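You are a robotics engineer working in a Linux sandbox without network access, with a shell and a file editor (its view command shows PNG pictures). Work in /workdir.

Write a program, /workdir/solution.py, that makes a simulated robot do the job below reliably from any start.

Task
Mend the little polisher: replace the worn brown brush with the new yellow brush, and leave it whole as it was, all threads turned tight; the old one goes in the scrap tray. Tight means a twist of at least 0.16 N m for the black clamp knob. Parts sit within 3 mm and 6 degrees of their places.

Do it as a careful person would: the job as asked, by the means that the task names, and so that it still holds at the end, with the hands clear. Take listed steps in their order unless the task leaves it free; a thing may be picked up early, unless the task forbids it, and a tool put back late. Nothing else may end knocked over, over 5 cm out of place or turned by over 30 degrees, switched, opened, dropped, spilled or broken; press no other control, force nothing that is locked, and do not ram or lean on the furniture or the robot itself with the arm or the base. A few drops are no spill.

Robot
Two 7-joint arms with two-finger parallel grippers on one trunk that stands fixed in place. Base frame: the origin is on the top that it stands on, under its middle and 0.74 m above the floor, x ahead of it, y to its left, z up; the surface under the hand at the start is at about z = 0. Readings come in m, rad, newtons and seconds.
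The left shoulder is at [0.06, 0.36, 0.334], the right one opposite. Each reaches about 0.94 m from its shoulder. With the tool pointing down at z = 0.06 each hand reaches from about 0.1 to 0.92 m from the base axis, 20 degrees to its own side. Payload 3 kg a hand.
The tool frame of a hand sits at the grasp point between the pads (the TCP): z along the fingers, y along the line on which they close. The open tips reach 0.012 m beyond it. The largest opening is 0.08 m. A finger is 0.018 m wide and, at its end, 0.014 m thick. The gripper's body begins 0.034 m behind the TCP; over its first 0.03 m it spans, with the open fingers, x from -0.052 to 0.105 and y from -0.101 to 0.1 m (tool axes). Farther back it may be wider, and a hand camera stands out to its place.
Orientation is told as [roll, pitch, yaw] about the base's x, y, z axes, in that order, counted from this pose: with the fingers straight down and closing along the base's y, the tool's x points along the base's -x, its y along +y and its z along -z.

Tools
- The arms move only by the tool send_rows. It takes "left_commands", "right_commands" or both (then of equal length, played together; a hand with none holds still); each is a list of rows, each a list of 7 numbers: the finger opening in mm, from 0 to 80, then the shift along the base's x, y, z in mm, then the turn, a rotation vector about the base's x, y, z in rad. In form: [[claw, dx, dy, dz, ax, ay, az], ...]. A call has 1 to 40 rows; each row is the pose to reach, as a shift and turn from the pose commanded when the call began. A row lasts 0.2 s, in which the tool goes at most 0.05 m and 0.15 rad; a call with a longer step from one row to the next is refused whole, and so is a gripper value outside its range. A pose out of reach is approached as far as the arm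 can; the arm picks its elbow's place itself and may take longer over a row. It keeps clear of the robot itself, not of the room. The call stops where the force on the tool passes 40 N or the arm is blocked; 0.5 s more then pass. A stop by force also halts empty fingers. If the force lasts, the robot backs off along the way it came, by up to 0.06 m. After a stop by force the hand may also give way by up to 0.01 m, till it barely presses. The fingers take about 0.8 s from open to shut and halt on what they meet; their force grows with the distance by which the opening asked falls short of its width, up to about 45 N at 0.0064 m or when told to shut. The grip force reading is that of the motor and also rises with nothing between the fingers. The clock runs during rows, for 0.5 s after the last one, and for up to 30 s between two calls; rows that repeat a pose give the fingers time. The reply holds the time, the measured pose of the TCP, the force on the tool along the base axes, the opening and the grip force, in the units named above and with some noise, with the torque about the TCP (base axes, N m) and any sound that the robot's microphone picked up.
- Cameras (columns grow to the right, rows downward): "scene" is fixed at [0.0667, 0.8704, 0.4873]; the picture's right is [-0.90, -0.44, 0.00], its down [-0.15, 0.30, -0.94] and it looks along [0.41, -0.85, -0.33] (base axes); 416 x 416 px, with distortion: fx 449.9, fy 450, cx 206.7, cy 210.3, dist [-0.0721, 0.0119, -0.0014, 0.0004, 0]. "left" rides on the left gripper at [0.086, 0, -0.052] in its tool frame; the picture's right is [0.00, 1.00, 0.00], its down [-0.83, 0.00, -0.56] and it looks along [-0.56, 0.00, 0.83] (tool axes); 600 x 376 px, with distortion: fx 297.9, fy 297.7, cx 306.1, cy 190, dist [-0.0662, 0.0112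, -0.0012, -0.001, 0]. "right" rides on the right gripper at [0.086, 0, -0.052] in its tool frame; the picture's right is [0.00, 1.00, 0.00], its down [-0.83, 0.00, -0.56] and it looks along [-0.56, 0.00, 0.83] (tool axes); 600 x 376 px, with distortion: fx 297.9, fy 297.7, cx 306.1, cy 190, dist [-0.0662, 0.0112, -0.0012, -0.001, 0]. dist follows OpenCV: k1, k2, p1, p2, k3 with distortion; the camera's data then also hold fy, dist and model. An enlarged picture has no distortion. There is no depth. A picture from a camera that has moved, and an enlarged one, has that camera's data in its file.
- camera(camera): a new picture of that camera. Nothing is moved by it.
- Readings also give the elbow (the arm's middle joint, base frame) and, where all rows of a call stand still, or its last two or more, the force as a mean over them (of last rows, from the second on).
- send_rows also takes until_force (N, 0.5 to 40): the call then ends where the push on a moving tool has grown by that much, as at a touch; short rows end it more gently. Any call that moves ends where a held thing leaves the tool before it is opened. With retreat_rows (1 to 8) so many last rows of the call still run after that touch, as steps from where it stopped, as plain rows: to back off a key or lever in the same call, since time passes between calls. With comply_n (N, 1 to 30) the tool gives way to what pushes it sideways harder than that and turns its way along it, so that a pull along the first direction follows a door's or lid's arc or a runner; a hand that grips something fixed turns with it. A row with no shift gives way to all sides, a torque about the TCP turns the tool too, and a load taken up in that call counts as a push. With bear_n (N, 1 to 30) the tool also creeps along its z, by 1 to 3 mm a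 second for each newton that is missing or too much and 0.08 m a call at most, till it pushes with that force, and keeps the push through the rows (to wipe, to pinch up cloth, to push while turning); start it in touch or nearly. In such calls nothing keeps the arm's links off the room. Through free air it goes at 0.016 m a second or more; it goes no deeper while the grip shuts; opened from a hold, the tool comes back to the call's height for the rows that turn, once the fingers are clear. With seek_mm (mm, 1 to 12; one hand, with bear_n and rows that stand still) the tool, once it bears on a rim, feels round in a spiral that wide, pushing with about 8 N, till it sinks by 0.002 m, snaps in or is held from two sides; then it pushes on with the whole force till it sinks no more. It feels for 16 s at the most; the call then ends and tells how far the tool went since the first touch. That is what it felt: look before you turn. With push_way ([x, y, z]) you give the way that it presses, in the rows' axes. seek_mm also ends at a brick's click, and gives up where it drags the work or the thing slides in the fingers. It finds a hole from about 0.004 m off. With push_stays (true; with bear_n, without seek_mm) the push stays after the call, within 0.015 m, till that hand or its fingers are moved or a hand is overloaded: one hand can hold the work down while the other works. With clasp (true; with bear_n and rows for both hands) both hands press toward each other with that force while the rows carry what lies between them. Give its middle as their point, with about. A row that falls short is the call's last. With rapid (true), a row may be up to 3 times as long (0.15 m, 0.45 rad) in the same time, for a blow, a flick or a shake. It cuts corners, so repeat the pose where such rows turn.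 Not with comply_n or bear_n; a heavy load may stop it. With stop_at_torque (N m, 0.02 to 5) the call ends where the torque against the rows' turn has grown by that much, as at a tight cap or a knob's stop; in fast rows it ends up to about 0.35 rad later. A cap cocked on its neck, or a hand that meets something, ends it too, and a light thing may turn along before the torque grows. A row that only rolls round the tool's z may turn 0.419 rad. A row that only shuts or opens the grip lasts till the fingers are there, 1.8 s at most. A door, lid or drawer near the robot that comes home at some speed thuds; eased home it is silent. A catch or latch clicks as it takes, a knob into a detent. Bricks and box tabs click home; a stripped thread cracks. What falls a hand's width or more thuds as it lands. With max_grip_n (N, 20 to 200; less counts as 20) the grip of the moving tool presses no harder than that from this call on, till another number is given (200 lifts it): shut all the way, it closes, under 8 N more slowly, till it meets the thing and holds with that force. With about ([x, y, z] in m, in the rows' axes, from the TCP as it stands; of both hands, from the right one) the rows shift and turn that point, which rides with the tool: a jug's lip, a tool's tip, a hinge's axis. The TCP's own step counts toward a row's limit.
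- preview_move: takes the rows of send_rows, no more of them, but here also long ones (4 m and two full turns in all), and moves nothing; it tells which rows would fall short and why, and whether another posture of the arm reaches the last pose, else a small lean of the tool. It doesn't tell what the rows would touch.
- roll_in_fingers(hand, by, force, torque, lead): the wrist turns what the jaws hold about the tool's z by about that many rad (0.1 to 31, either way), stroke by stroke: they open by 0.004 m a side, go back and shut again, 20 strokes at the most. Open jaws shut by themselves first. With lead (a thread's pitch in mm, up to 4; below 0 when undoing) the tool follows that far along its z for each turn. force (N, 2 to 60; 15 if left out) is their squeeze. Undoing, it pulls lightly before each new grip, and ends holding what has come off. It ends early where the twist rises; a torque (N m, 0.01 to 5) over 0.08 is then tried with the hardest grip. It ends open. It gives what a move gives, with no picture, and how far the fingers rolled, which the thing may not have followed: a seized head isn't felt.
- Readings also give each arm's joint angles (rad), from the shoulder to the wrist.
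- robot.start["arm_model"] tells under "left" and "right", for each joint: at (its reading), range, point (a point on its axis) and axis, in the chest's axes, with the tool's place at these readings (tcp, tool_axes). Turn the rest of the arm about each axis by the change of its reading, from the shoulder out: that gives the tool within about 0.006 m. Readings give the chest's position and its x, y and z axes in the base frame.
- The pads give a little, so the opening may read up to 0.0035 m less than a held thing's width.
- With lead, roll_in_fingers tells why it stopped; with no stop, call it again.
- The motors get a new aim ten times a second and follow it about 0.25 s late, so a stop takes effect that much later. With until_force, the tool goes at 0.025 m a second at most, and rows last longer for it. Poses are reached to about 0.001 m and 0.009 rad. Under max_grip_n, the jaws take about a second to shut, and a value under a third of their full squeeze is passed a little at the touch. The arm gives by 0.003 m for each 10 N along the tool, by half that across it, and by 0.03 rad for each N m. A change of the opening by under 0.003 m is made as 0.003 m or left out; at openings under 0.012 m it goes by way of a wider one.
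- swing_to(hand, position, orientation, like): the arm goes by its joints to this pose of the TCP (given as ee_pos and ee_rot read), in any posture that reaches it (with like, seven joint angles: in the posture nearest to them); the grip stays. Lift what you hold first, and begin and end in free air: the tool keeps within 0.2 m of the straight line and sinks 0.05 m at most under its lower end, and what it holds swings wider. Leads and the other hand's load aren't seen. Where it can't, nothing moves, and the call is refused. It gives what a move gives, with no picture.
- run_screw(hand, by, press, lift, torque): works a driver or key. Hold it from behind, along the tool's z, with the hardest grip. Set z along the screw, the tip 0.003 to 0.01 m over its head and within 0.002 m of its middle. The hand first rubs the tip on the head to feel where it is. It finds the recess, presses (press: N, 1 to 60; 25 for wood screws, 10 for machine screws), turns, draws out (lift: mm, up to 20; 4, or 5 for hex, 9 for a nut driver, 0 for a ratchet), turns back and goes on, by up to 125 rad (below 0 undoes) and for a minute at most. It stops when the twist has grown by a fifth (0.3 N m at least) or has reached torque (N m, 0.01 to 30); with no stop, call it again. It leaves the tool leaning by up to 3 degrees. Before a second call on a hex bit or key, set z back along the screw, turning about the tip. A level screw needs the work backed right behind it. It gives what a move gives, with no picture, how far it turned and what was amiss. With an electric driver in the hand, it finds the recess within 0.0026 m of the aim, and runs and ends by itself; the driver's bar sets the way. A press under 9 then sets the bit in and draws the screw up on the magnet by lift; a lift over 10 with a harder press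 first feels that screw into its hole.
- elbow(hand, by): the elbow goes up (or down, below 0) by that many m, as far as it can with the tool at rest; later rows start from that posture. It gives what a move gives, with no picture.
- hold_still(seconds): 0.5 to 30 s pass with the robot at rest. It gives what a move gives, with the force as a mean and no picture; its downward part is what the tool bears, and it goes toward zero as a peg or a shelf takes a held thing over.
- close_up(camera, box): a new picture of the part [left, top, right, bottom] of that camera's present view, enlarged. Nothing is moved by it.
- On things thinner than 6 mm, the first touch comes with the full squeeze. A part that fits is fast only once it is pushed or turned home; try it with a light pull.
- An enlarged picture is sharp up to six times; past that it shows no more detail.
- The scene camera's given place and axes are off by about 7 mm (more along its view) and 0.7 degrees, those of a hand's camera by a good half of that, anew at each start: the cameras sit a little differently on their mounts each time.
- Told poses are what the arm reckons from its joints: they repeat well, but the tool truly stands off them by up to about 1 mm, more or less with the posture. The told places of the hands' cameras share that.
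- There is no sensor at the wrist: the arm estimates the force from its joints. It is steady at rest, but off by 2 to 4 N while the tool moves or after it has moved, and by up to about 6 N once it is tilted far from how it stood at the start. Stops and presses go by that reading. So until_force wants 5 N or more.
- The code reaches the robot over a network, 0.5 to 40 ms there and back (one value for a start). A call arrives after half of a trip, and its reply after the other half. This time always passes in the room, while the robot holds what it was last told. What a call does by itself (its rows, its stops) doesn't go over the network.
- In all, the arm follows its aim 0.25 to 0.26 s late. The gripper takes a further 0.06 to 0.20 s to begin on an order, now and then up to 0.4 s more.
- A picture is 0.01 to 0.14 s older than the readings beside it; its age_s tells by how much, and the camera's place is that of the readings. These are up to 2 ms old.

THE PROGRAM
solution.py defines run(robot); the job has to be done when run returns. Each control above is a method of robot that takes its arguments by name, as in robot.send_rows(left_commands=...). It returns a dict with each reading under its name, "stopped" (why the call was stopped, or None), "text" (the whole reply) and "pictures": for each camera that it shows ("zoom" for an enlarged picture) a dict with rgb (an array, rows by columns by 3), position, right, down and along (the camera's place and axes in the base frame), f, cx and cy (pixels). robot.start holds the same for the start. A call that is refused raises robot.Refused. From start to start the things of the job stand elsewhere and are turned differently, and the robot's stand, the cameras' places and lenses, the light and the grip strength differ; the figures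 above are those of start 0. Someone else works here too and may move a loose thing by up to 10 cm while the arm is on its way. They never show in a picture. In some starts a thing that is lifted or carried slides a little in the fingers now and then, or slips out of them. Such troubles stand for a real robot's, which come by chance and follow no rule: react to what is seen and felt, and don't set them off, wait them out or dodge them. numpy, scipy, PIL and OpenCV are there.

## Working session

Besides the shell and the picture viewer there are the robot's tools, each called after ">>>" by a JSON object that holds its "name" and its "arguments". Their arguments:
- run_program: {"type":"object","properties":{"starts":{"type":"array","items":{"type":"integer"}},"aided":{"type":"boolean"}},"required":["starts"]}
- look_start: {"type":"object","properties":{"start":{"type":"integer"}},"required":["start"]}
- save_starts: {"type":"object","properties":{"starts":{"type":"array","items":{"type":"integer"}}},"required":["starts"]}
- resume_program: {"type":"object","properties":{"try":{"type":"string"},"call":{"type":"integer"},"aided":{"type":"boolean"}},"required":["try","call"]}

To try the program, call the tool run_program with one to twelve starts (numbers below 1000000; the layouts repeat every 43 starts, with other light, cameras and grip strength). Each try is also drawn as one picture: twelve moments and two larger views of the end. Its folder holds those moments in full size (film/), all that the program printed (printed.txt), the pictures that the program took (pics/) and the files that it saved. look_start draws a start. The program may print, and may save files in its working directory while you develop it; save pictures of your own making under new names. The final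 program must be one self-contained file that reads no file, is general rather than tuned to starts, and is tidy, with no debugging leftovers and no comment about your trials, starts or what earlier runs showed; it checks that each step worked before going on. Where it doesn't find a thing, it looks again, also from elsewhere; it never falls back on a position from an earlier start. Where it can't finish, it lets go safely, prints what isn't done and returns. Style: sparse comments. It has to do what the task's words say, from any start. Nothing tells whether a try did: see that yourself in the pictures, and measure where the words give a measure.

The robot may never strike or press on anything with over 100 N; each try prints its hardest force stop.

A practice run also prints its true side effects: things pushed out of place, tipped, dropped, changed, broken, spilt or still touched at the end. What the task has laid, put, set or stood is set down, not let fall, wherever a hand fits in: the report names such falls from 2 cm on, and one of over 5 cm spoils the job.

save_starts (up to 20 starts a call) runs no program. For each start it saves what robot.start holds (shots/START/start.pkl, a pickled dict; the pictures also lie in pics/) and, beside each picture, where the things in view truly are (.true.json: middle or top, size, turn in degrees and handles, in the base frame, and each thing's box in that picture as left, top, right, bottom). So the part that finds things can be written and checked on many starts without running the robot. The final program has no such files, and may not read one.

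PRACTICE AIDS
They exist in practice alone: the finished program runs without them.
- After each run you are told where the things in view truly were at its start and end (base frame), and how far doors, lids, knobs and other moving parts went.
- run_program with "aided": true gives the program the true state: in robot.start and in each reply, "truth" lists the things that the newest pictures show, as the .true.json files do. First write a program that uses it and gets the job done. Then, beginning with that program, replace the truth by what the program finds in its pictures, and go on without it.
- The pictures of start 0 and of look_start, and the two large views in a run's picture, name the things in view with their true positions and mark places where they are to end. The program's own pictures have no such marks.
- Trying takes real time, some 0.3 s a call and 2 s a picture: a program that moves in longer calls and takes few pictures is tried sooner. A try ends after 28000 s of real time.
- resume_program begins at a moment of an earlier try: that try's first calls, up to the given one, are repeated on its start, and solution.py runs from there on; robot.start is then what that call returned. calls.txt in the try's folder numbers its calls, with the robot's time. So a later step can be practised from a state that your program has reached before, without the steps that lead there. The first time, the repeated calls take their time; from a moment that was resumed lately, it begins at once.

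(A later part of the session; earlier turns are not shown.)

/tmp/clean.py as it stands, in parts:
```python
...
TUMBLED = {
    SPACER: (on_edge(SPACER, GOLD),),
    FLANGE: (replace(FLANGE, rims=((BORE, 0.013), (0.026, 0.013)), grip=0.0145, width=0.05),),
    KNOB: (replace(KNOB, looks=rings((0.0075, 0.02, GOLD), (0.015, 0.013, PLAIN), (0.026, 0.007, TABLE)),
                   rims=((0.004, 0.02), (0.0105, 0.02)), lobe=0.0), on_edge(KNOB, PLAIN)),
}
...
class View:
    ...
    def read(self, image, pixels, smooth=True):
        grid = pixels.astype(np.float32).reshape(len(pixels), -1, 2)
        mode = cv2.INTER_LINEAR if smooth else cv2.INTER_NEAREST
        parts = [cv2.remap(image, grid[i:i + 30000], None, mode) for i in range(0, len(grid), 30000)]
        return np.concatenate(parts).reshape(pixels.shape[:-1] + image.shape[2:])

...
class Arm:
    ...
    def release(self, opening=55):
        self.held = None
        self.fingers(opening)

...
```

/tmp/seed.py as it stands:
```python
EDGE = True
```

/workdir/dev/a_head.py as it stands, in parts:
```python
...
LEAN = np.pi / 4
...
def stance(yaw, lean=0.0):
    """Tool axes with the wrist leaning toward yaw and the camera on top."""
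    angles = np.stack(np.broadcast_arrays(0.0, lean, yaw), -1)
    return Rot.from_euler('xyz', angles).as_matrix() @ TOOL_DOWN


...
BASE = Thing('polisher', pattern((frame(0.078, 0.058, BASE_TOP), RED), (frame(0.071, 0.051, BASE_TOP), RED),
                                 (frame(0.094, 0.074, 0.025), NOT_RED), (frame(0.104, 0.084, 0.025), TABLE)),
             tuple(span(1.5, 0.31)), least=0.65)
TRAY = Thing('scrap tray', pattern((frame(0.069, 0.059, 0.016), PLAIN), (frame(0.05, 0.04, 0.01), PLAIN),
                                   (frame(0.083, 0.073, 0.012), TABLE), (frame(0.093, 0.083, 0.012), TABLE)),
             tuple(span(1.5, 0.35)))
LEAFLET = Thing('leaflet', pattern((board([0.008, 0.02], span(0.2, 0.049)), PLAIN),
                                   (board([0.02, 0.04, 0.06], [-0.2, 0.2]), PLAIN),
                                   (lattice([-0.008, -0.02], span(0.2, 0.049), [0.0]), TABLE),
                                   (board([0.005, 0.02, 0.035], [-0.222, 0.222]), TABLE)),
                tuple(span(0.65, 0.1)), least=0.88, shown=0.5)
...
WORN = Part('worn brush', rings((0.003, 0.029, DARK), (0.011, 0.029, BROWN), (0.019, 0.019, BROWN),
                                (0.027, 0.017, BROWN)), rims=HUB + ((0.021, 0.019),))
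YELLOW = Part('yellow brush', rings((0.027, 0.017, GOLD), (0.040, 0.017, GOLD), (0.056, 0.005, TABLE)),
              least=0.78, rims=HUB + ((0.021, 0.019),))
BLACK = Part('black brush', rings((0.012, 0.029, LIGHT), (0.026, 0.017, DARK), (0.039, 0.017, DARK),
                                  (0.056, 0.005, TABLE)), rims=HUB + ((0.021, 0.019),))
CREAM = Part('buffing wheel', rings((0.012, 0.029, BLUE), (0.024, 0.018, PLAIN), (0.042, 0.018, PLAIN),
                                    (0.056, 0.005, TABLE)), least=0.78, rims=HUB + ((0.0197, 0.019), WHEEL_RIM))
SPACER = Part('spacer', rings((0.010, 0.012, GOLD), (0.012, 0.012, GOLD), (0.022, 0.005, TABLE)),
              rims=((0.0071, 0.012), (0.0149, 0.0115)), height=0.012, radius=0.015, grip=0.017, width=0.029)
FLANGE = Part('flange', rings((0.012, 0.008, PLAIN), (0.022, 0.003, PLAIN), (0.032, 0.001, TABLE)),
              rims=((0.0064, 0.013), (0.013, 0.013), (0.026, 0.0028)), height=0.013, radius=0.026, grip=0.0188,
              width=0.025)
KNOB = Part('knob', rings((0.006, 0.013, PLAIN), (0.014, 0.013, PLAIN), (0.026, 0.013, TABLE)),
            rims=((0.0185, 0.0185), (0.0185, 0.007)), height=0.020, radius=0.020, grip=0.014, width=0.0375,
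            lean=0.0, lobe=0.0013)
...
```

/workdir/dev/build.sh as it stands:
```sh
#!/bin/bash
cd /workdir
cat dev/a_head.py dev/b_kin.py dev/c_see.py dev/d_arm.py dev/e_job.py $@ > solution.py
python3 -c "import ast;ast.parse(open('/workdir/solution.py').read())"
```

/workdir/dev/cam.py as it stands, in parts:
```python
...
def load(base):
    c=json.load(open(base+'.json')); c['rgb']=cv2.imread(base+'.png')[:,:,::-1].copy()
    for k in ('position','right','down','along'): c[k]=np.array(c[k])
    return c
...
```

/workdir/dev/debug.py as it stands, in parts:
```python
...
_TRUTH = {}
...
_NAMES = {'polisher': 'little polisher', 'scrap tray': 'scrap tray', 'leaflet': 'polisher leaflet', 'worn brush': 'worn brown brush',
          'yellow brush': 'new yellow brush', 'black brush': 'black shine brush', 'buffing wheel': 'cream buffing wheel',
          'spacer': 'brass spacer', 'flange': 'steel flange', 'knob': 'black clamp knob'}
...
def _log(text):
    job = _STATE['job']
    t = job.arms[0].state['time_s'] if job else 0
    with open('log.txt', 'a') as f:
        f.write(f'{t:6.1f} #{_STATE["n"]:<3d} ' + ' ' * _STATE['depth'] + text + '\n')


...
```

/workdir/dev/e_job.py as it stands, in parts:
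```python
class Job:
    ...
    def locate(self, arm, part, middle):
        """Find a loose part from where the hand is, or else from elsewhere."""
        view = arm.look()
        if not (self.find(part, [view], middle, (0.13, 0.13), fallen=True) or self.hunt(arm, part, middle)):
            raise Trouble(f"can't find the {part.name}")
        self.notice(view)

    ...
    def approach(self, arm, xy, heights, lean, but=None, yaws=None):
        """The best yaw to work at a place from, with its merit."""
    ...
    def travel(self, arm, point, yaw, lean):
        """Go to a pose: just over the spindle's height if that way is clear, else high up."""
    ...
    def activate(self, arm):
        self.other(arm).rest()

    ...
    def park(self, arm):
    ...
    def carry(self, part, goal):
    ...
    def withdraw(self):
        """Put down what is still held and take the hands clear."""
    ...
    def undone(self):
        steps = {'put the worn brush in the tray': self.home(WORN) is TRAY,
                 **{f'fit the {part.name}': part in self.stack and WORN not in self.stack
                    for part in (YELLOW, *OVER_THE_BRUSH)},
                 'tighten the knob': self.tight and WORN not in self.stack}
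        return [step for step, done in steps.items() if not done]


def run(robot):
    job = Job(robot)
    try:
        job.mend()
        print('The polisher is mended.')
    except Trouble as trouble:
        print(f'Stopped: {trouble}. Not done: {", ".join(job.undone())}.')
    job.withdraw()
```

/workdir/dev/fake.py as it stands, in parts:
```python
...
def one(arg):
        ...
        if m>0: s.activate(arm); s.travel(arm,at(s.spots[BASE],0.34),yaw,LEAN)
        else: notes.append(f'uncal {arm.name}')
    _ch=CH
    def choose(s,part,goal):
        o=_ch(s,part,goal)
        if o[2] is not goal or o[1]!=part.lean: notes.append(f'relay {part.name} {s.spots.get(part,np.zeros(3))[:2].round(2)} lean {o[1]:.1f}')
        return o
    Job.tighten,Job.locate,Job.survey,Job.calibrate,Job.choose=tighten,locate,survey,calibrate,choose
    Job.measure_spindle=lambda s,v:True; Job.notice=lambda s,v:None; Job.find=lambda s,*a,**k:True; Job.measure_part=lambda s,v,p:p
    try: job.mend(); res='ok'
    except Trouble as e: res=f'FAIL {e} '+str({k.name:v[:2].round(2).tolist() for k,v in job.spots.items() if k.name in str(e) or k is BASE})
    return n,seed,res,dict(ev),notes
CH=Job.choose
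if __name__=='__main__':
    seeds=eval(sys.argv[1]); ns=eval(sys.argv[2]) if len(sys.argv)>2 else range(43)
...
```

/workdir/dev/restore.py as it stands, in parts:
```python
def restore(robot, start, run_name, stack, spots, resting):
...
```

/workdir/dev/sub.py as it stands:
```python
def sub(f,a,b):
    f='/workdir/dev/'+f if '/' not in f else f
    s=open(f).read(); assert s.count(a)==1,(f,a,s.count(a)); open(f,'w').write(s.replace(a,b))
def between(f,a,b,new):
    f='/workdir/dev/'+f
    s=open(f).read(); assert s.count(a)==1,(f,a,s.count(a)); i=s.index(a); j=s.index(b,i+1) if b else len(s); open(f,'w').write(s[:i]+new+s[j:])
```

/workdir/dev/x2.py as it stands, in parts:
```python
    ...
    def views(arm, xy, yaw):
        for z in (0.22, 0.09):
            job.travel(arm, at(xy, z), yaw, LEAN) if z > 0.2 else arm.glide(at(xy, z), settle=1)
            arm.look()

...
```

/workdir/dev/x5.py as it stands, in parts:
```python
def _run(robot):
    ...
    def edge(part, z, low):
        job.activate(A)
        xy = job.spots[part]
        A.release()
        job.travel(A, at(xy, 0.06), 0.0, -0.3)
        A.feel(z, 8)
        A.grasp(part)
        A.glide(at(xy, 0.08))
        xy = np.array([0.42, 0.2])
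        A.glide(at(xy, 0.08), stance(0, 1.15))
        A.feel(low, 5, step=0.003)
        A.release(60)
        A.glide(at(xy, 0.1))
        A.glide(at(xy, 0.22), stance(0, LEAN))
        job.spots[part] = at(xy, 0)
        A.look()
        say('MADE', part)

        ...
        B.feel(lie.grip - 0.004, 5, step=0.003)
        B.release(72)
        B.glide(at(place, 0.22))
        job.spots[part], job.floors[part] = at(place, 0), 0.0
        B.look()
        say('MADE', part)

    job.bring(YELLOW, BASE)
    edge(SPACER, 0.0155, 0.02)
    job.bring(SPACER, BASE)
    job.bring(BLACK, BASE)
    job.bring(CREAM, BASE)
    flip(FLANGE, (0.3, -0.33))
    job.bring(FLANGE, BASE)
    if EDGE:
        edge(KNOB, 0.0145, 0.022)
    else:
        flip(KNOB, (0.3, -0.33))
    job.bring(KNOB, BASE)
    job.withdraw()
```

View /tmp/m.png

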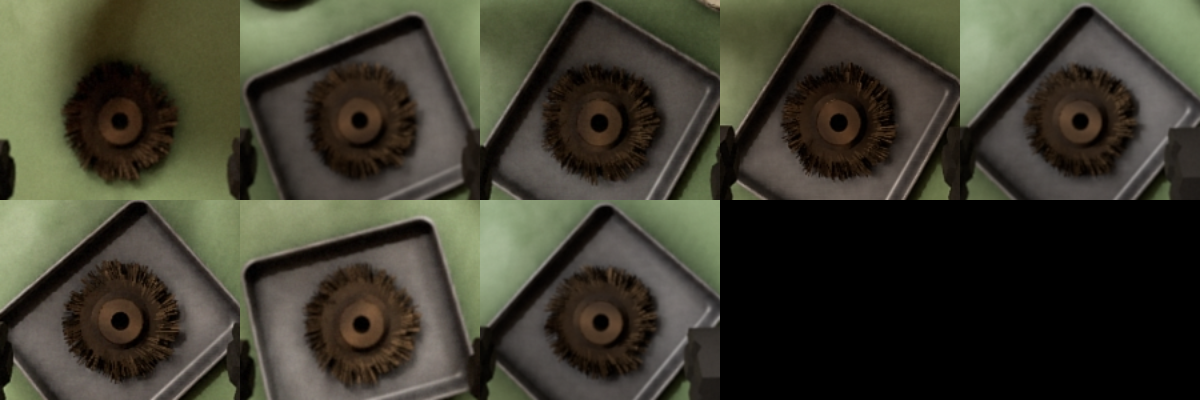

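```bash
cd /workdir && sed -i 's/(0.3, -0.33)/(0.37, -0.44)/; s/edge(SPACER, 0.0155, 0.02)/edge(SPACER, 0.0155, 0.015)/' dev/x5.py && python3 - <<'E'
exec(open('/workdir/dev/sub.py').read())
sub('x5.py',"        xy = np.array([0.42, 0.2])\n","        xy = np.array([0.4, 0.2])\n")
sub('x5.py',"stance(0, 1.15))","stance(0, 1.2))")
E
dev/build.sh dev/debug.py dev/restore.py /tmp/seed.py dev/x5.py
```

```text
(no output)
```

>>> {"name": "resume_program", "arguments": {"try": "018_start6", "call": 193, "aided": true}}

```text
start 6: the program ran to its end; ended at 988 s after 334 calls; force stops 0; side effects: none; picture: runs/028_start6/film.png
truly, at the start (base frame, m): little polisher middle [0.224, -0.098, 0.085], turned -89.0 degrees; new yellow brush middle [0.196, -0.321, 0.015], turned 80.0 degrees; black shine brush middle [0.224, -0.098, 0.102], turned -89.0 degrees; cream buffing wheel middle [0.224, -0.098, 0.131], turned -89.0 degrees; steel flange middle [0.224, -0.098, 0.152], turned -89.0 degrees; black clamp knob middle [0.224, -0.098, 0.169], turned -89.0 degrees; worn brown brush middle [0.224, -0.098, 0.061], turned -89.0 degrees; scrap tray top [0.26, 0.135, 0.004], turned -90.0 degrees; polisher leaflet middle [0.519, -0.207, 0.133], turned -100.0 degrees
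truly, at the end (base frame, m): little polisher middle [0.224, -0.098, 0.085], turned -89.0 degrees; new yellow brush middle [0.224, -0.098, 0.061], turned 153.0 degrees; black shine brush middle [0.224, -0.099, 0.102], turned -88.0 degrees; cream buffing wheel middle [0.224, -0.098, 0.131], turned -111.0 degrees; steel flange middle [0.224, -0.098, 0.152], turned -147.0 degrees; black clamp knob middle [0.224, -0.098, 0.169], turned 8.0 degrees; worn brown brush middle [0.259, 0.138, 0.019], turned -161.0 degrees; scrap tray top [0.26, 0.135, 0.004], turned -90.0 degrees
calls 334 pics 44 time 988.0 cpu 13
```

```bash
cd /workdir && grep "MADE\|hand_over\|!! \|hunt(\|measure_part\|grasp(.*False\|set_down ->\|bring(\|short\|refused" runs/028_start6/log.txt | cut -c1-170 | head -50
```

```text
 337.2 #0   bring(yellow brush,polisher)
 348.0 #6    !! pick_up raised Again  line 1113
 352.5 #10    measure_part(view3,yellow brush) -> None spot=[ 0.1974,-0.3224, 0.    ] err_mm=[-28.6  75.6] cpu 0.1
 358.9 #14    grasp(right,yellow brush,0.0300) -> False cpu 0.0
 358.9 #14   !! pick_up raised Again  line 1134
 361.5 #16   !! pick_up raised Again  line 1113
 365.9 #20    measure_part(view6,yellow brush) -> yellow brush spot=[ 0.2261,-0.3975, 0.    ] err_mm=[0.1 0.5] cpu 0.1
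 428.0 #49  MADE spacer [0.421, 0.2, 0.006] tilt 180
 428.0 #49  bring(spacer,polisher)
 432.6 #52   !! pick_up raised Again  line 1113
 440.8 #57    measure_part(view13,spacer) -> spacer spot=[0.4217,0.2003,0.    ] err_mm=[0.7 0.3] cpu 0.0
 465.6 #71  bring(black brush,polisher)
 473.8 #76    measure_part(view18,black brush) -> black brush spot=[0.2992,0.3235,0.    ] err_mm=[ 0.2 -0.5] cpu 0.0
 498.4 #91  bring(buffing wheel,polisher)
 518.6 #100   measure_part(view23,buffing wheel) -> buffing wheel spot=[0.0983,0.0982,0.    ] err_mm=[-0.7  0.2] cpu 0.1
 565.7 #124 hand_over(left,0.0203)
 621.6 #147 MADE flange [0.4, 0.099, 0.007] tilt 0
 621.6 #147 bring(flange,polisher)
 629.3 #153   measure_part(view29,flange) -> flange spot=[ 0.3707,-0.4387, 0.    ] err_mm=[ -29.3 -537.7] cpu 0.1
 641.9 #160   hand_over(right,0.0203)
 693.5 #183   set_down -> True
 701.8 #188   measure_part(view32,flange) -> flange spot=[0.4261,0.1248,0.    ] err_mm=[ 0.1 -0.2] cpu 0.1
 742.5 #213 MADE knob [0.435, 0.198, 0.01] tilt 180
 742.5 #213 bring(knob,polisher)
 747.0 #216  !! pick_up raised Again  line 1113
 750.7 #220   measure_part(view39,knob) -> knob spot=[0.4376,0.197 ,0.    ] err_mm=[ 2.6 -1. ] cpu 0.1
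 762.3 #226   hand_over(left,0.0080)
 818.4 #250   set_down -> True
 823.3 #255   measure_part(view42,knob) -> knob spot=[ 0.3502,-0.1496, 0.    ] err_mm=[-0.8 -0.6] cpu 0.1
```

```bash
cd /workdir && for r in 019 020; do echo == $r; head -c 700 runs/${r}_start6/printed.txt; grep -n "LANDED" runs/${r}_start6/log.txt | grep -v "tilt 0" | cut -c1-120; wc -l runs/${r}_start6/calls.txt; done; sed -n '190,212p' runs/020_start6/calls.txt | cut -c1-110
```

```text
== 019
spacer 0.0202 [0.3999 0.2    0.0158]
low [0.3998 0.2    0.0293]
spacer [0.476, 0.167, 0.006] tilt 0 yaw -158.0
A holds 0.0379 [3.742e-01 1.000e-04 1.420e-02]
None [ 0.3607 -0.0005  0.3601] [-1.201  1.082  1.932  2.665  1.775  0.297  0.323]
None [ 0.3599 -0.108   0.3595] [-0.557 -0.648  0.702  2.906  1.881  1.833  0.805]
None [-0.688 -0.73   0.824  2.911  1.939  1.936 -0.73 ]
in None [ 3.e-04  0.e+00 -1.e-04] [-0.52  -0.696  1.012  2.815  2.231  1.703 -0.67 ]
B holds 0.0377 [ 4.9 -3.3 -3.8] [-1.1 -1.3 -1.4]
None 0.0377
down [ 0.3407 -0.3001  0.0137]
knob [0.34, -0.3, 0.01] tilt 180 yaw -2.0
A holds 0.0236 [0.3998 0.0993 0.016 ]
None [3.599e-01 2.000e-04 3.591e-01] [-0.307 -0.518  0.827  2.782269 runs/019_start6/calls.txt
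== 020
TROUBLE the buffing wheel can't be brought to its place
TROUBLE neither arm can reach the knob
calls 404 pics 109 time 947.2 cpu 13
126: 504.7 #93   LANDED spacer [0.32, 0.036, 0.006] tilt 180
149: 546.3 #111  LANDED spacer [0.479, 0.212, 0.006] tilt 180
293: 717.0 #221  LANDED buffing wheel [0.186, 0.053, 0.032] tilt 25
583: 942.6 #402  LANDED knob [0.334, -0.128, 0.02] tilt 90
596 runs/020_start6/calls.txt
190 334.4 s send_rows
191 335.5 s send_rows
192 337.2 s send_rows
193 337.2 s camera
194 342.3 s send_rows
195 343.4 s send_rows
196 343.4 s camera
197 345.7 s send_rows
198 345.7 s camera
199 346.6 s send_rows
200 350.9 s swing_to
201 352.2 s send_rows
202 357.2 s send_rows
203 357.2 s camera
204 359.1 s send_rows
205 359.1 s camera
206 361.4 s send_rows
207 361.4 s camera
208 363.0 s send_rows
209 365.4 s swing_to
210 370.4 s send_rows
211 375.3 s send_rows
212 380.2 s send_rows
```

```bash
cd /workdir && tail -3 runs/020_start6/calls.txt; tail -14 runs/020_start6/log.txt | cut -c1-160; python3 - <<'E'
import pickle
V=pickle.load(open('/workdir/runs/020_start6/views.pkl','rb'))
for k,t in V[-1]['truth'].items(): print(k,t.get('centre',t.get('top')),t.get('tilt'),t.get('yaw'))
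E
```

```text
594 942.6 s camera
595 943.5 s send_rows
596 947.2 s swing_to
 925.5 #391  !! put_on raised Slip <<run_path>.Arm object at 0x7fe1258a1010> line 1469
 925.5 #391  recover(knob,left,[ 0.2288,-0.0965, 0.2202])
 927.4 #393   straddle(left,knob,-1.2262,0.1660)
 927.4 #393    travel(left,[ 0.2246,-0.0986, 0.22  ],-1.2262,0.0000)
 933.2 #397   grasp(left,knob) -> False cpu 0.0
 935.6 #399   hunt(left,knob,[ 0.2288,-0.0965, 0.2202])
 935.6 #399    travel(left,[ 0.3288,-0.0965, 0.38  ],-3.2885,0.6000)
 942.6 #402    find(knob,(view109),[ 0.3288,-0.0965, 0.38  ],(0.3500,0.3500)) -> True spot=[0.3051,0.0759,0.    ] err_mm=[-28.9 203.9] cpu 0.1
 942.6 #402   hunt -> True
 942.6 #402  LANDED knob [0.334, -0.128, 0.02] tilt 90
 942.6 #402  !! choose raised Trouble neither arm can reach the knob line 910
 942.6 #402 !! bring raised Trouble neither arm can reach the knob line 910
 942.6 #402 withdraw()
 947.2 #404 withdraw()
little polisher [0.224, -0.098, 0.085] 0 -89.0
new yellow brush [0.224, -0.098, 0.061] 0 -175.0
brass spacer [0.224, -0.098, 0.081] 180 163.0
black shine brush [0.224, -0.099, 0.102] 0 -86.0
cream buffing wheel [0.186, 0.053, 0.032] 25 -118.0
steel flange [0.224, -0.098, 0.123] 0 -161.0
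black clamp knob [0.334, -0.128, 0.02] 90 -175.0
worn brown brush [0.259, 0.138, 0.019] 0 -161.0
scrap tray [0.26, 0.135, 0.011] 0 -90.0
polisher leaflet [0.519, -0.207, 0.133] 0 -100.0
leather grease tin [0.69, 0.32, 0.018] 0 -60.0
waterproofing spray can [0.71, 0.43, 0.095] 0 -90.0
```

```bash
cd /workdir && cat > dev/x6.py <<'E'


def _run(robot):
    job = restore(robot, 6, '018_start6', [YELLOW, SPACER, BLACK, FLANGE], {BASE: (0.224, -0.098, -1.55), TRAY: (0.26, 0.135, 1.57), LEAFLET: (0.424, -0.19, -0.17),
        WORN: (0.259, 0.138, 0)}, ('right', 'left'))
    for part, lost in ((KNOB, (0.27, -0.1, 0.22)), (CREAM, (0.19, 0.05, 0.22))):
        try:
            job.decoys = []
            arm = job.arms[0]
            job.activate(arm)
            arm.release()
            job.travel(arm, np.array(lost), job.approach(arm, lost, [0.22], LEAN)[1], LEAN)
            job.locate(arm, part, np.array(lost))
            for _ in range(12):
                try:
                    if any(a.held for a in job.arms):
                        job.park([a for a in job.arms if a.held][0])
                        t = _TRUTH.get(_NAMES[part.name])
                        _log(f'PARKED {part.name} {t["centre"]} tilt {t["tilt"]}')
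                        if t['tilt'] == 0:
                            break
                    job.carry(part, None)
                except Again:
                    continue
        except Trouble as e:
            print('TROUBLE', e)
    job.withdraw()
E
dev/build.sh dev/debug.py dev/restore.py dev/x6.py
```

```text
(no output)
```

>>> {"name": "resume_program", "arguments": {"try": "020_start6", "call": 596, "aided": true}}

```text
start 6: the program ran to its end; ended at 1214 s after 172 calls; force stops 0; side effects: sp flange was dropped, not set down; sp mud was dropped, not set down; picture: runs/029_start6/film.png
truly, at the start (base frame, m): little polisher middle [0.224, -0.098, 0.085], turned -89.0 degrees; new yellow brush middle [0.196, -0.321, 0.015], turned 80.0 degrees; black shine brush middle [0.224, -0.098, 0.102], turned -89.0 degrees; cream buffing wheel middle [0.224, -0.098, 0.131], turned -89.0 degrees; steel flange middle [0.224, -0.098, 0.152], turned -89.0 degrees; black clamp knob middle [0.224, -0.098, 0.169], turned -89.0 degrees; worn brown brush middle [0.224, -0.098, 0.061], turned -89.0 degrees; scrap tray top [0.26, 0.135, 0.004], turned -90.0 degrees; polisher leaflet middle [0.519, -0.207, 0.133], turned -100.0 degrees
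truly, at the end (base frame, m): little polisher middle [0.224, -0.098, 0.085], turned -89.0 degrees; new yellow brush middle [0.224, -0.099, 0.061], turned -177.0 degrees; brass spacer middle [0.4, 0.2, 0.006], turned -155.0 degrees; black shine brush middle [0.224, -0.099, 0.09], turned -83.0 degrees; cream buffing wheel middle [0.151, 0.032, 0.015], turned -130.0 degrees; steel flange middle [0.339, -0.047, 0.007], turned -73.0 degrees; black clamp knob middle [0.31, -0.055, 0.016], turned -59.0 degrees; worn brown brush middle [0.259, 0.139, 0.019], turned -161.0 degrees; scrap tray top [0.26, 0.136, 0.004], turned -90.0 degrees
TROUBLE <<run_path>.Arm object at 0x7fde193e8550>
calls 172 pics 35 time 1213.7 cpu 10
```

```bash
cd /workdir && grep "PARKED\|hand_over\|!! pick\|!! park\|hunt(\|measure_part\|grasp(\|set_down ->\|find(\|choose" runs/029_start6/log.txt | cut -c1-170 | head -50;  python3 - <<'E'
import pickle
V=pickle.load(open('/workdir/runs/029_start6/views.pkl','rb'))
for k,t in V[0]['truth'].items(): print(k,t.get('centre',t.get('top')),t.get('tilt'),t.get('yaw'))
E
```

```text
 951.6 #4   find(knob,(view1),[ 0.27,-0.1 , 0.22],(0.1300,0.1300)) -> True spot=[ 0.3382,-0.043 , 0.    ] err_mm=[27.2 11. ] cpu 0.0
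 951.6 #4   choose(knob,None) -> (left,0.0000,None) cpu 0.1
 960.7 #7    find(knob,(view2),[ 0.3382,-0.043 , 0.    ],(0.1300,0.1300)) -> True spot=[ 0.3444,-0.0408, 0.    ] err_mm=[33.4 13.2] cpu 0.0
 962.7 #9    measure_part(view3,knob) -> knob spot=[ 0.3504,-0.035 , 0.    ] err_mm=[39.4 19. ] cpu 0.2
 968.2 #13   grasp(left,knob,0.0375) -> False cpu 0.0
 968.2 #13  !! pick_up raised Again  line 1134
 968.2 #13  choose(knob,None) -> (left,0.0000,None) cpu 0.1
 972.2 #16   find(knob,(view4),[ 0.3504,-0.035 , 0.    ],(0.1300,0.1300)) -> True spot=[ 0.3466,-0.0427, 0.    ] err_mm=[35.6 12.3] cpu 0.0
 974.2 #18   measure_part(view5,knob) -> knob spot=[ 0.3459,-0.039 , 0.    ] err_mm=[34.9 16. ] cpu 0.2
 979.7 #22   grasp(left,knob,0.0375) -> False cpu 0.0
 979.7 #22  !! pick_up raised Again  line 1134
 979.7 #22  choose(knob,None) -> (left,0.0000,None) cpu 0.1
 983.7 #25   find(knob,(view6),[ 0.3459,-0.039 , 0.    ],(0.1300,0.1300)) -> True spot=[ 0.3459,-0.0425, 0.    ] err_mm=[34.9 12.5] cpu 0.0
 985.7 #27   measure_part(view7,knob) -> knob spot=[ 0.3469,-0.0387, 0.    ] err_mm=[35.9 16.3] cpu 0.3
 991.1 #31   grasp(left,knob,0.0375) -> False cpu 0.0
 991.1 #31  !! pick_up raised Again  line 1134
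 991.1 #31  choose(knob,None) -> (left,0.0000,None) cpu 0.1
 995.0 #34   find(knob,(view8),[ 0.3469,-0.0387, 0.    ],(0.1300,0.1300)) -> True spot=[ 0.3477,-0.0433, 0.    ] err_mm=[36.7 11.7] cpu 0.0
 997.0 #36   measure_part(view9,knob) -> knob spot=[ 0.349 ,-0.0378, 0.    ] err_mm=[38.  17.2] cpu 0.2
1002.4 #40   grasp(left,knob,0.0375) -> False cpu 0.0
1002.4 #40  !! pick_up raised Again  line 1134
1002.4 #40  choose(knob,None) -> (left,0.0000,None) cpu 0.1
1006.4 #43   find(knob,(view10),[ 0.349 ,-0.0378, 0.    ],(0.1300,0.1300)) -> True spot=[ 0.3471,-0.0427, 0.    ] err_mm=[36.1 12.3] cpu 0.0
1008.4 #45   measure_part(view11,knob) -> knob spot=[ 0.3457,-0.0398, 0.    ] err_mm=[34.7 15.2] cpu 0.3
1013.8 #49   grasp(left,knob,0.0375) -> False cpu 0.0
1013.8 #49  !! pick_up raised Again  line 1134
1013.8 #49  choose(knob,None) -> (left,0.0000,None) cpu 0.1
1017.7 #52   find(knob,(view12),[ 0.3457,-0.0398, 0.    ],(0.1300,0.1300)) -> True spot=[ 0.3467,-0.0429, 0.    ] err_mm=[35.7 12.1] cpu 0.0
1019.7 #54   measure_part(view13,knob) -> knob spot=[ 0.3464,-0.0395, 0.    ] err_mm=[35.4 15.5] cpu 0.2
1025.3 #58   grasp(left,knob,0.0375) -> False cpu 0.0
1025.3 #58  !! pick_up raised Again  line 1134
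1025.3 #58  choose(knob,None) -> (left,0.0000,None) cpu 0.1
1029.2 #61   find(knob,(view14),[ 0.3464,-0.0395, 0.    ],(0.1300,0.1300)) -> True spot=[ 0.349 ,-0.0428, 0.    ] err_mm=[38.  12.2] cpu 0.0
1031.2 #63   measure_part(view15,knob) -> knob spot=[ 0.3478,-0.0387, 0.    ] err_mm=[36.8 16.3] cpu 0.2
1036.5 #67   grasp(left,knob,0.0375) -> False cpu 0.0
1036.5 #67  !! pick_up raised Again  line 1134
1036.5 #67  choose(knob,None) -> (left,0.0000,None) cpu 0.1
1040.5 #70   find(knob,(view16),[ 0.3478,-0.0387, 0.    ],(0.1300,0.1300)) -> True spot=[ 0.3493,-0.043 , 0.    ] err_mm=[39.3 12. ] cpu 0.0
1042.5 #72   measure_part(view17,knob) -> knob spot=[ 0.346 ,-0.0402, 0.    ] err_mm=[36.  14.8] cpu 0.2
1048.0 #76   grasp(left,knob,0.0375) -> False cpu 0.0
1048.0 #76  !! pick_up raised Again  line 1134
1048.0 #76  choose(knob,None) -> (left,0.0000,None) cpu 0.0
1051.9 #79   find(knob,(view18),[ 0.346 ,-0.0402, 0.    ],(0.1300,0.1300)) -> True spot=[ 0.3485,-0.0441, 0.    ] err_mm=[38.5 10.9] cpu 0.0
1053.9 #81   measure_part(view19,knob) -> knob spot=[ 0.3501,-0.038 , 0.    ] err_mm=[40.1 17. ] cpu 0.2
1059.6 #85   grasp(left,knob,0.0375) -> False cpu 0.0
1059.6 #85  !! pick_up raised Again  line 1134
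1059.6 #85  choose(knob,None) -> (left,0.0000,None) cpu 0.1
1063.5 #88   find(knob,(view20),[ 0.3501,-0.038 , 0.    ],(0.1300,0.1300)) -> True spot=[ 0.35  ,-0.0429, 0.    ] err_mm=[40.  12.1] cpu 0.0
1065.5 #90   measure_part(view21,knob) -> knob spot=[ 0.3507,-0.0376, 0.    ] err_mm=[40.7 17.4] cpu 0.2
1071.3 #94   grasp(left,knob,0.0375) -> False cpu 0.0
little polisher [0.224, -0.098, 0.085] 0 -89.0
new yellow brush [0.224, -0.099, 0.061] 0 -177.0
brass spacer [0.4, 0.2, 0.006] 0 -155.0
black shine brush [0.224, -0.099, 0.09] 0 -83.0
cream buffing wheel [0.188, 0.058, 0.033] 25 -110.0
steel flange [0.337, -0.044, 0.007] 0 -72.0
black clamp knob [0.311, -0.054, 0.017] 154 -58.0
worn brown brush [0.259, 0.138, 0.019] 0 -161.0
scrap tray [0.26, 0.135, 0.011] 0 -90.0
polisher leaflet [0.519, -0.207, 0.133] 0 -100.0
```

```bash
cd /workdir && python3 - <<'E'
exec(open('/workdir/dev/sub.py').read())
sub('e_job.py',"""Not done: {", ".join(job.undone())}.')
    job.withdraw()""","""Not done: {", ".join(job.undone())}.')
    finally:
        job.withdraw()""")
E
dev/build.sh; cp solution.py /tmp/clean.py; cat > /tmp/edge.py <<'E'
import sys; sys.path.insert(0,'/workdir/dev')
src=open('/workdir/dev/fake.py').read().replace("Job.measure_part=lambda s,v,p:p","Job.measure_part=MP").replace("if __name__=='__main__':","if 0:")
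done=set()
def MP(s,v,p):
    if p in TUMBLED and p not in done:
        done.add(p); s.spots[p][2]=0.7; return TUMBLED[p][-1]
    return p
exec(src)
for n in (0,6,15,20):
    done.clear(); print(one((n,0)))
E
python3 /tmp/edge.py 2>&1 | tail -8 | cut -c1-300; awk 'length>120' solution.py | head; python3 -m pyflakes solution.py 2>&1 | head; python3 -m pycodestyle --max-line-length=120 solution.py 2>&1 | head
```

```text
<string>:1150: UserWarning: Gimbal lock detected. Setting third angle to zero since it is not possible to uniquely determine all angles.
<string>:1151: UserWarning: Gimbal lock detected. Setting third angle to zero since it is not possible to uniquely determine all angles.
<string>:592: UserWarning: Gimbal lock detected. Setting third angle to zero since it is not possible to uniquely determine all angles.
(0, 0, 'ok', {'rows': 1342, 'rest': 5, 'swing': 2}, [])
(6, 0, 'ok', {'rows': 1385, 'rest': 5}, [])
(15, 0, 'ok', {'rows': 1438, 'rest': 4, 'swing': 1}, [])
(20, 0, 'ok', {'rows': 1417, 'rest': 3}, [])
python3.13: No module named pyflakes
python3.13: No module named pycodestyle
```

```bash
cd /workdir && sed -n '/tighten(/,$p' runs/024_start110/log.txt | grep -v "grasp(\|vault" | cut -c1-260 | head -20; grep -h "roll(" runs/02[1348]*/log.txt | grep "twist" | sed 's/.*-> //' | cut -c1-200 | sort | uniq -c | sort -rn | head
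```

```text
 641.4 #355   tighten(left)
 725.0 #412    spin(left,[ 0.3115,-0.116 , 1.3946],-30) -> True cpu 0.7
 763.8 #413       [roll_in_fingers left pos=[ 0.3119,-0.1154, 0.1717] F=[1.2,0.1,0.4] w=0.0579 stop=the twist at the wrist rose to the torque asked for]
 763.8 #413    roll(left,15) -> (the twist at the wrist rose to the torque asked for,7.7490) cpu 0.1
 779.9 #414       [roll_in_fingers left pos=[ 0.3118,-0.1156, 0.1715] F=[ 1.6,-2. , 1. ] w=0.0576 stop=the twist at the wrist rose to the torque asked for]
 779.9 #414    roll(left,15) -> (the twist at the wrist rose to the torque asked for,0.8550) cpu 0.0
 794.0 #415       [roll_in_fingers left pos=[ 0.3118,-0.1156, 0.1714] F=[1. ,0.4,1.8] w=0.0576 stop=the twist at the wrist rose to the torque asked for]
 794.0 #415    roll(left,15) -> (the twist at the wrist rose to the torque asked for,0.5060) cpu 0.0
 799.6 #419      [send_rows left pos=[ 0.3113,-0.1159, 0.191 ] F=[ 2. ,-0.9, 4. ] w=0.0000 stop=stopped in row 9 (left hand): the force on the tool changed by as much]
 800.4 #420 withdraw()
      4 (the twist at the wrist rose to the torque asked for,0.3670) cpu 0.0
      4 (the twist at the wrist rose to the torque asked for,0.0170) cpu 0.0
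      2 (the twist at the wrist rose to the torque asked for,8.0110) cpu 0.1
      2 (the twist at the wrist rose to the torque asked for,7.7490) cpu 0.1
      2 (the twist at the wrist rose to the torque asked for,7.7320) cpu 0.1
      2 (the twist at the wrist rose to the torque asked for,0.8550) cpu 0.0
      2 (the twist at the wrist rose to the torque asked for,0.5060) cpu 0.0
      1 (the twist at the wrist rose to the torque asked for,9.0060) cpu 0.1
      1 (the twist at the wrist rose to the torque asked for,8.3080) cpu 0.0
      1 (the twist at the wrist rose to the torque asked for,8.2380) cpu 0.1
```

```bash
cd /workdir && dev/build.sh dev/debug.py
```

```text
(no output)
```

>>> {"name": "run_program", "arguments": {"starts": [200,201,202,203,204,205,206,207,208,209,210,211], "aided": true}}

```text
start 200: the program ran to its end; ended at 785 s after 386 calls; force stops 0; side effects: none; picture: runs/030_start200/film.png
truly, at the start (base frame, m): little polisher middle [0.278, 0.139, 0.085], turned -46.0 degrees; new yellow brush middle [0.272, -0.052, 0.015], turned 152.0 degrees; black shine brush middle [0.278, 0.139, 0.102], turned -46.0 degrees; cream buffing wheel middle [0.278, 0.139, 0.131], turned -46.0 degrees; steel flange middle [0.278, 0.139, 0.152], turned -46.0 degrees; black clamp knob middle [0.278, 0.139, 0.169], turned -46.0 degrees; worn brown brush middle [0.278, 0.139, 0.061], turned -46.0 degrees; scrap tray top [0.26, 0.335, 0.004], turned -90.0 degrees; polisher leaflet middle [0.59, 0.108, 0.133], turned -88.0 degrees
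truly, at the end (base frame, m): little polisher middle [0.278, 0.139, 0.085], turned -46.0 degrees; new yellow brush middle [0.278, 0.139, 0.061], turned -150.0 degrees; black shine brush middle [0.278, 0.139, 0.102], turned -115.0 degrees; cream buffing wheel middle [0.278, 0.139, 0.131], turned -3.0 degrees; steel flange middle [0.278, 0.139, 0.152], turned 147.0 degrees; black clamp knob middle [0.278, 0.139, 0.169], turned -101.0 degrees; worn brown brush middle [0.257, 0.334, 0.019], turned -7.0 degrees; scrap tray top [0.26, 0.335, 0.004], turned -90.0 degrees
The polisher is mended.
calls 386 pics 60 time 785.5 cpu 22

start 201: the program ran to its end; ended at 740 s after 409 calls; force stops 0; side effects: none; picture: runs/030_start201/film.png
truly, at the start (base frame, m): little polisher middle [0.211, -0.056, 0.085], turned -32.0 degrees; new yellow brush middle [0.188, -0.236, 0.015], turned -68.0 degrees; black shine brush middle [0.211, -0.056, 0.102], turned -32.0 degrees; cream buffing wheel middle [0.211, -0.056, 0.131], turned -32.0 degrees; steel flange middle [0.211, -0.056, 0.152], turned -32.0 degrees; black clamp knob middle [0.211, -0.056, 0.169], turned -32.0 degrees; worn brown brush middle [0.211, -0.056, 0.061], turned -32.0 degrees; scrap tray top [0.26, 0.235, 0.004], turned -90.0 degrees; polisher leaflet middle [0.538, -0.038, 0.133], turned -70.0 degrees; waterproofing spray can middle [0.71, 0.53, 0.095], turned -90.0 degrees; leather grease tin middle [0.69, 0.42, 0.018], turned -60.0 degrees
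truly, at the end (base frame, m): little polisher middle [0.211, -0.056, 0.085], turned -33.0 degrees; new yellow brush middle [0.211, -0.057, 0.061], turned -86.0 degrees; black shine brush middle [0.211, -0.057, 0.102], turned -31.0 degrees; cream buffing wheel middle [0.211, -0.057, 0.131], turned -24.0 degrees; steel flange middle [0.211, -0.057, 0.152], turned -29.0 degrees; black clamp knob middle [0.211, -0.056, 0.169], turned -92.0 degrees; worn brown brush middle [0.259, 0.238, 0.019], turned -79.0 degrees
The polisher is mended.
calls 409 pics 60 time 740.2 cpu 22

start 202: the program ran to its end; ended at 1111 s after 400 calls; force stops 0; side effects: none; picture: runs/030_start202/film.png
truly, at the start (base frame, m): little polisher middle [0.276, -0.144, 0.085], turned -110.0 degrees; new yellow brush middle [0.236, -0.392, 0.015], turned -6.0 degrees; black shine brush middle [0.276, -0.144, 0.102], turned -110.0 degrees; cream buffing wheel middle [0.276, -0.144, 0.131], turned -110.0 degrees; steel flange middle [0.276, -0.144, 0.152], turned -110.0 degrees; black clamp knob middle [0.276, -0.144, 0.169], turned -110.0 degrees; worn brown brush middle [0.276, -0.144, 0.061], turned -110.0 degrees; scrap tray top [0.26, 0.135, 0.004], turned -90.0 degrees; polisher leaflet middle [0.593, -0.117, 0.133], turned -97.0 degrees
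truly, at the end (base frame, m): little polisher middle [0.275, -0.143, 0.085], turned -115.0 degrees; new yellow brush middle [0.275, -0.143, 0.061], turned 43.0 degrees; black shine brush middle [0.275, -0.143, 0.102], turned -122.0 degrees; cream buffing wheel middle [0.275, -0.143, 0.131], turned -112.0 degrees; steel flange middle [0.275, -0.143, 0.152], turned 134.0 degrees; black clamp knob middle [0.275, -0.143, 0.169], turned -176.0 degrees; worn brown brush middle [0.257, 0.138, 0.019], turned 148.0 degrees
Stopped: the knob doesn't come tight. Not done: tighten the knob.
calls 400 pics 57 time 1110.7 cpu 23

start 203: the program ran to its end; ended at 750 s after 394 calls; force stops 0; side effects: none; picture: runs/030_start203/film.png
truly, at the start (base frame, m): little polisher middle [0.281, -0.153, 0.085], turned 177.0 degrees; new yellow brush middle [0.343, -0.318, 0.015], turned 166.0 degrees; black shine brush middle [0.281, -0.153, 0.102], turned 177.0 degrees; cream buffing wheel middle [0.281, -0.153, 0.131], turned 177.0 degrees; steel flange middle [0.281, -0.153, 0.152], turned 177.0 degrees; black clamp knob middle [0.281, -0.153, 0.169], turned 177.0 degrees; worn brown brush middle [0.281, -0.153, 0.061], turned 177.0 degrees; scrap tray top [0.26, 0.135, 0.004], turned -90.0 degrees; polisher leaflet middle [0.589, -0.189, 0.133], turned -72.0 degrees
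truly, at the end (base frame, m): little polisher middle [0.281, -0.153, 0.085], turned 176.0 degrees; new yellow brush middle [0.28, -0.153, 0.061], turned -137.0 degrees; black shine brush middle [0.28, -0.153, 0.102], turned -56.0 degrees; cream buffing wheel middle [0.281, -0.153, 0.131], turned -155.0 degrees; steel flange middle [0.281, -0.153, 0.152], turned 88.0 degrees; black clamp knob middle [0.281, -0.153, 0.169], turned -30.0 degrees
The polisher is mended.
calls 394 pics 57 time 750.3 cpu 22

start 204: the program ran to its end; ended at 793 s after 409 calls; force stops 0; side effects: none; picture: runs/030_start204/film.png
truly, at the start (base frame, m): little polisher middle [0.354, -0.099, 0.085], turned -42.0 degrees; new yellow brush middle [0.162, -0.206, 0.015], turned -21.0 degrees; black shine brush middle [0.354, -0.099, 0.102], turned -42.0 degrees; cream buffing wheel middle [0.354, -0.099, 0.131], turned -42.0 degrees; steel flange middle [0.354, -0.099, 0.152], turned -42.0 degrees; black clamp knob middle [0.354, -0.099, 0.169], turned -42.0 degrees; worn brown brush middle [0.354, -0.099, 0.061], turned -42.0 degrees; scrap tray top [0.26, 0.135, 0.004], turned -90.0 degrees; polisher leaflet middle [0.606, -0.067, 0.133], turned -81.0 degrees
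truly, at the end (base frame, m): little polisher middle [0.354, -0.1, 0.085], turned -43.0 degrees; new yellow brush middle [0.354, -0.099, 0.061], turned 49.0 degrees; black shine brush middle [0.354, -0.1, 0.102], turned -69.0 degrees; cream buffing wheel middle [0.354, -0.099, 0.131], turned 40.0 degrees; steel flange middle [0.354, -0.1, 0.152], turned -52.0 degrees; black clamp knob middle [0.354, -0.1, 0.169], turned -104.0 degrees
The polisher is mended.
calls 409 pics 60 time 792.9 cpu 23

start 205: the program ran to its end; ended at 791 s after 419 calls; force stops 0; side effects: none; picture: runs/030_start205/film.png
truly, at the start (base frame, m): little polisher middle [0.316, 0.192, 0.085], turned -75.0 degrees; new yellow brush middle [0.183, -0.064, 0.015], turned -73.0 degrees; black shine brush middle [0.316, 0.192, 0.102], turned -75.0 degrees; cream buffing wheel middle [0.316, 0.192, 0.131], turned -75.0 degrees; steel flange middle [0.316, 0.192, 0.152], turned -75.0 degrees; black clamp knob middle [0.316, 0.192, 0.169], turned -75.0 degrees; worn brown brush middle [0.316, 0.192, 0.061], turned -75.0 degrees; scrap tray top [0.26, 0.435, 0.004], turned -90.0 degrees; polisher leaflet middle [0.632, 0.129, 0.133], turned -86.0 degrees; scrap tray middle [0.26, 0.435, 0.011], turned -90.0 degrees; waterproofing spray can middle [0.71, 0.73, 0.095], turned -90.0 degrees
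truly, at the end (base frame, m): little polisher middle [0.316, 0.192, 0.085], turned -75.0 degrees; new yellow brush middle [0.316, 0.192, 0.061], turned -117.0 degrees; black shine brush middle [0.315, 0.192, 0.102], turned 63.0 degrees; cream buffing wheel middle [0.316, 0.192, 0.131], turned 0.0 degrees; steel flange middle [0.315, 0.192, 0.152], turned -79.0 degrees; worn brown brush middle [0.259, 0.432, 0.019], turned -19.0 degrees; scrap tray top [0.26, 0.435, 0.004], turned -90.0 degrees
The polisher is mended.
calls 419 pics 60 time 790.7 cpu 23

start 206: the program ran to its end; ended at 739 s after 410 calls; force stops 0; side effects: none; picture: runs/030_start206/film.png
truly, at the start (base frame, m): little polisher middle [0.177, 0.085, 0.085], turned -128.0 degrees; new yellow brush middle [0.277, -0.154, 0.015], turned 113.0 degrees; black shine brush middle [0.177, 0.085, 0.102], turned -128.0 degrees; cream buffing wheel middle [0.177, 0.085, 0.131], turned -128.0 degrees; steel flange middle [0.177, 0.085, 0.152], turned -128.0 degrees; black clamp knob middle [0.177, 0.085, 0.169], turned -128.0 degrees; worn brown brush middle [0.177, 0.085, 0.061], turned -128.0 degrees; scrap tray top [0.26, 0.335, 0.004], turned -90.0 degrees; polisher leaflet middle [0.49, 0.155, 0.133], turned -106.0 degrees
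truly, at the end (base frame, m): little polisher middle [0.177, 0.084, 0.085], turned -128.0 degrees; cream buffing wheel middle [0.177, 0.084, 0.131], turned -170.0 degrees; steel flange middle [0.177, 0.084, 0.152], turned -170.0 degrees; worn brown brush middle [0.256, 0.336, 0.019], turned -155.0 degrees; scrap tray top [0.26, 0.335, 0.004], turned -90.0 degrees
The polisher is mended.
calls 410 pics 57 time 739.1 cpu 23

start 207: the program ran to its end; ended at 842 s after 419 calls; force stops 0; side effects: none; picture: runs/030_start207/film.png
truly, at the start (base frame, m): little polisher middle [0.357, -0.074, 0.085], turned -126.0 degrees; new yellow brush middle [0.332, -0.329, 0.015], turned -61.0 degrees; black shine brush middle [0.357, -0.074, 0.102], turned -126.0 degrees; cream buffing wheel middle [0.357, -0.074, 0.131], turned -126.0 degrees; steel flange middle [0.357, -0.074, 0.152], turned -126.0 degrees; black clamp knob middle [0.357, -0.074, 0.169], turned -126.0 degrees; worn brown brush middle [0.357, -0.074, 0.061], turned -126.0 degrees; scrap tray top [0.26, 0.135, 0.004], turned -90.0 degrees; polisher leaflet middle [0.641, -0.14, 0.133], turned -91.0 degrees
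truly, at the end (base frame, m): little polisher middle [0.357, -0.074, 0.085], turned -127.0 degrees; new yellow brush middle [0.357, -0.074, 0.061], turned 94.0 degrees; black shine brush middle [0.356, -0.074, 0.102], turned -130.0 degrees; cream buffing wheel middle [0.357, -0.074, 0.131], turned -125.0 degrees; steel flange middle [0.357, -0.074, 0.152], turned -126.0 degrees; black clamp knob middle [0.357, -0.074, 0.169], turned -106.0 degrees; worn brown brush middle [0.258, 0.139, 0.019], turned -3.0 degrees; scrap tray top [0.26, 0.135, 0.004], turned -90.0 degrees
The polisher is mended.
calls 419 pics 60 time 842.2 cpu 24

start 208: the program ran to its end; ended at 812 s after 399 calls; force stops 0; side effects: none; picture: runs/030_start208/film.png
truly, at the start (base frame, m): little polisher middle [0.267, -0.107, 0.085], turned -81.0 degrees; new yellow brush middle [0.228, -0.318, 0.015], turned 37.0 degrees; black shine brush middle [0.267, -0.107, 0.102], turned -81.0 degrees; cream buffing wheel middle [0.267, -0.107, 0.131], turned -81.0 degrees; steel flange middle [0.267, -0.107, 0.152], turned -81.0 degrees; black clamp knob middle [0.267, -0.107, 0.169], turned -81.0 degrees; worn brown brush middle [0.267, -0.107, 0.061], turned -81.0 degrees; scrap tray top [0.26, 0.185, 0.004], turned -90.0 degrees; polisher leaflet middle [0.625, -0.078, 0.133], turned -99.0 degrees
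truly, at the end (base frame, m): little polisher middle [0.267, -0.107, 0.085], turned -81.0 degrees; new yellow brush middle [0.267, -0.107, 0.061], turned 75.0 degrees; black shine brush middle [0.267, -0.107, 0.102], turned -12.0 degrees; cream buffing wheel middle [0.267, -0.107, 0.131], turned 17.0 degrees; steel flange middle [0.267, -0.107, 0.152], turned 92.0 degrees; black clamp knob middle [0.267, -0.107, 0.169], turned -161.0 degrees; worn brown brush middle [0.256, 0.185, 0.019], turned -151.0 degrees; scrap tray top [0.26, 0.185, 0.004], turned -90.0 degrees
The polisher is mended.
calls 399 pics 63 time 812.1 cpu 24

start 209: the program ran to its end; ended at 792 s after 419 calls; force stops 0; side effects: none; picture: runs/030_start209/film.png
truly, at the start (base frame, m): little polisher middle [0.213, -0.215, 0.085], turned -146.0 degrees; new yellow brush middle [0.104, -0.509, 0.015], turned 71.0 degrees; black shine brush middle [0.213, -0.215, 0.102], turned -146.0 degrees; cream buffing wheel middle [0.213, -0.215, 0.131], turned -146.0 degrees; steel flange middle [0.213, -0.215, 0.152], turned -146.0 degrees; black clamp knob middle [0.213, -0.215, 0.169], turned -146.0 degrees; worn brown brush middle [0.213, -0.215, 0.061], turned -146.0 degrees; scrap tray top [0.16, 0.035, 0.004], turned -90.0 degrees; polisher leaflet middle [0.486, -0.246, 0.133], turned -89.0 degrees; shoelace box middle [0.6, -0.68, 0.05], turned -97.0 degrees
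truly, at the end (base frame, m): little polisher middle [0.213, -0.211, 0.085], turned -143.0 degrees; new yellow brush middle [0.213, -0.211, 0.061], turned -170.0 degrees; black shine brush middle [0.213, -0.211, 0.102], turned 154.0 degrees; cream buffing wheel middle [0.213, -0.211, 0.131], turned -137.0 degrees; steel flange middle [0.213, -0.211, 0.152], turned -157.0 degrees; black clamp knob middle [0.213, -0.211, 0.169], turned -152.0 degrees; worn brown brush middle [0.154, 0.037, 0.019], turned 133.0 degrees; scrap tray top [0.157, 0.036, 0.004], turned -90.0 degrees
The polisher is mended.
calls 419 pics 57 time 792.2 cpu 22

start 210: the program ran to its end; ended at 909 s after 488 calls; force stops 0; side effects: none; picture: runs/030_start210/film.png
truly, at the start (base frame, m): little polisher middle [0.371, -0.1, 0.085], turned -118.0 degrees; black shine brush middle [0.371, -0.1, 0.102], turned -118.0 degrees; cream buffing wheel middle [0.371, -0.1, 0.131], turned -118.0 degrees; steel flange middle [0.371, -0.1, 0.152], turned -118.0 degrees; black clamp knob middle [0.371, -0.1, 0.169], turned -118.0 degrees; worn brown brush middle [0.371, -0.1, 0.061], turned -118.0 degrees; polisher leaflet middle [0.61, -0.028, 0.133], turned -93.0 degrees
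truly, at the end (base frame, m): little polisher middle [0.371, -0.1, 0.085], turned -119.0 degrees; new yellow brush middle [0.371, -0.101, 0.061], turned 36.0 degrees; black shine brush middle [0.371, -0.1, 0.102], turned -105.0 degrees; cream buffing wheel middle [0.371, -0.1, 0.131], turned -109.0 degrees; steel flange middle [0.371, -0.1, 0.152], turned -117.0 degrees; black clamp knob middle [0.371, -0.1, 0.169], turned -159.0 degrees
The polisher is mended.
calls 488 pics 76 time 908.5 cpu 28

start 211: the program ran to its end; ended at 641 s after 344 calls; force stops 0; side effects: sp knob on the floor; picture: runs/030_start211/film.png
truly, at the start (base frame, m): little polisher middle [0.316, 0.022, 0.085], turned -44.0 degrees; new yellow brush middle [0.329, -0.221, 0.015], turned 66.0 degrees; black shine brush middle [0.316, 0.022, 0.102], turned -44.0 degrees; cream buffing wheel middle [0.316, 0.022, 0.131], turned -44.0 degrees; steel flange middle [0.316, 0.022, 0.152], turned -44.0 degrees; black clamp knob middle [0.316, 0.022, 0.169], turned -44.0 degrees; worn brown brush middle [0.316, 0.022, 0.061], turned -44.0 degrees; scrap tray top [0.26, 0.235, 0.004], turned -90.0 degrees; polisher leaflet middle [0.553, -0.057, 0.133], turned -91.0 degrees
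truly, at the end (base frame, m): little polisher middle [0.316, 0.022, 0.085], turned -44.0 degrees; new yellow brush middle [0.316, 0.022, 0.061], turned -8.0 degrees; black shine brush middle [0.317, 0.022, 0.102], turned -40.0 degrees; cream buffing wheel middle [0.317, 0.022, 0.131], turned -40.0 degrees; steel flange middle [0.316, 0.022, 0.152], turned -43.0 degrees; black clamp knob middle [-2.108, -0.079, -0.72], turned 12.0 degrees; worn brown brush middle [0.256, 0.235, 0.019], turned -46.0 degrees; scrap tray top [0.26, 0.235, 0.004], turned -90.0 degrees
Stopped: neither arm can reach the knob. Not done: fit the knob, tighten the knob.
calls 344 pics 62 time 640.7 cpu 25
```

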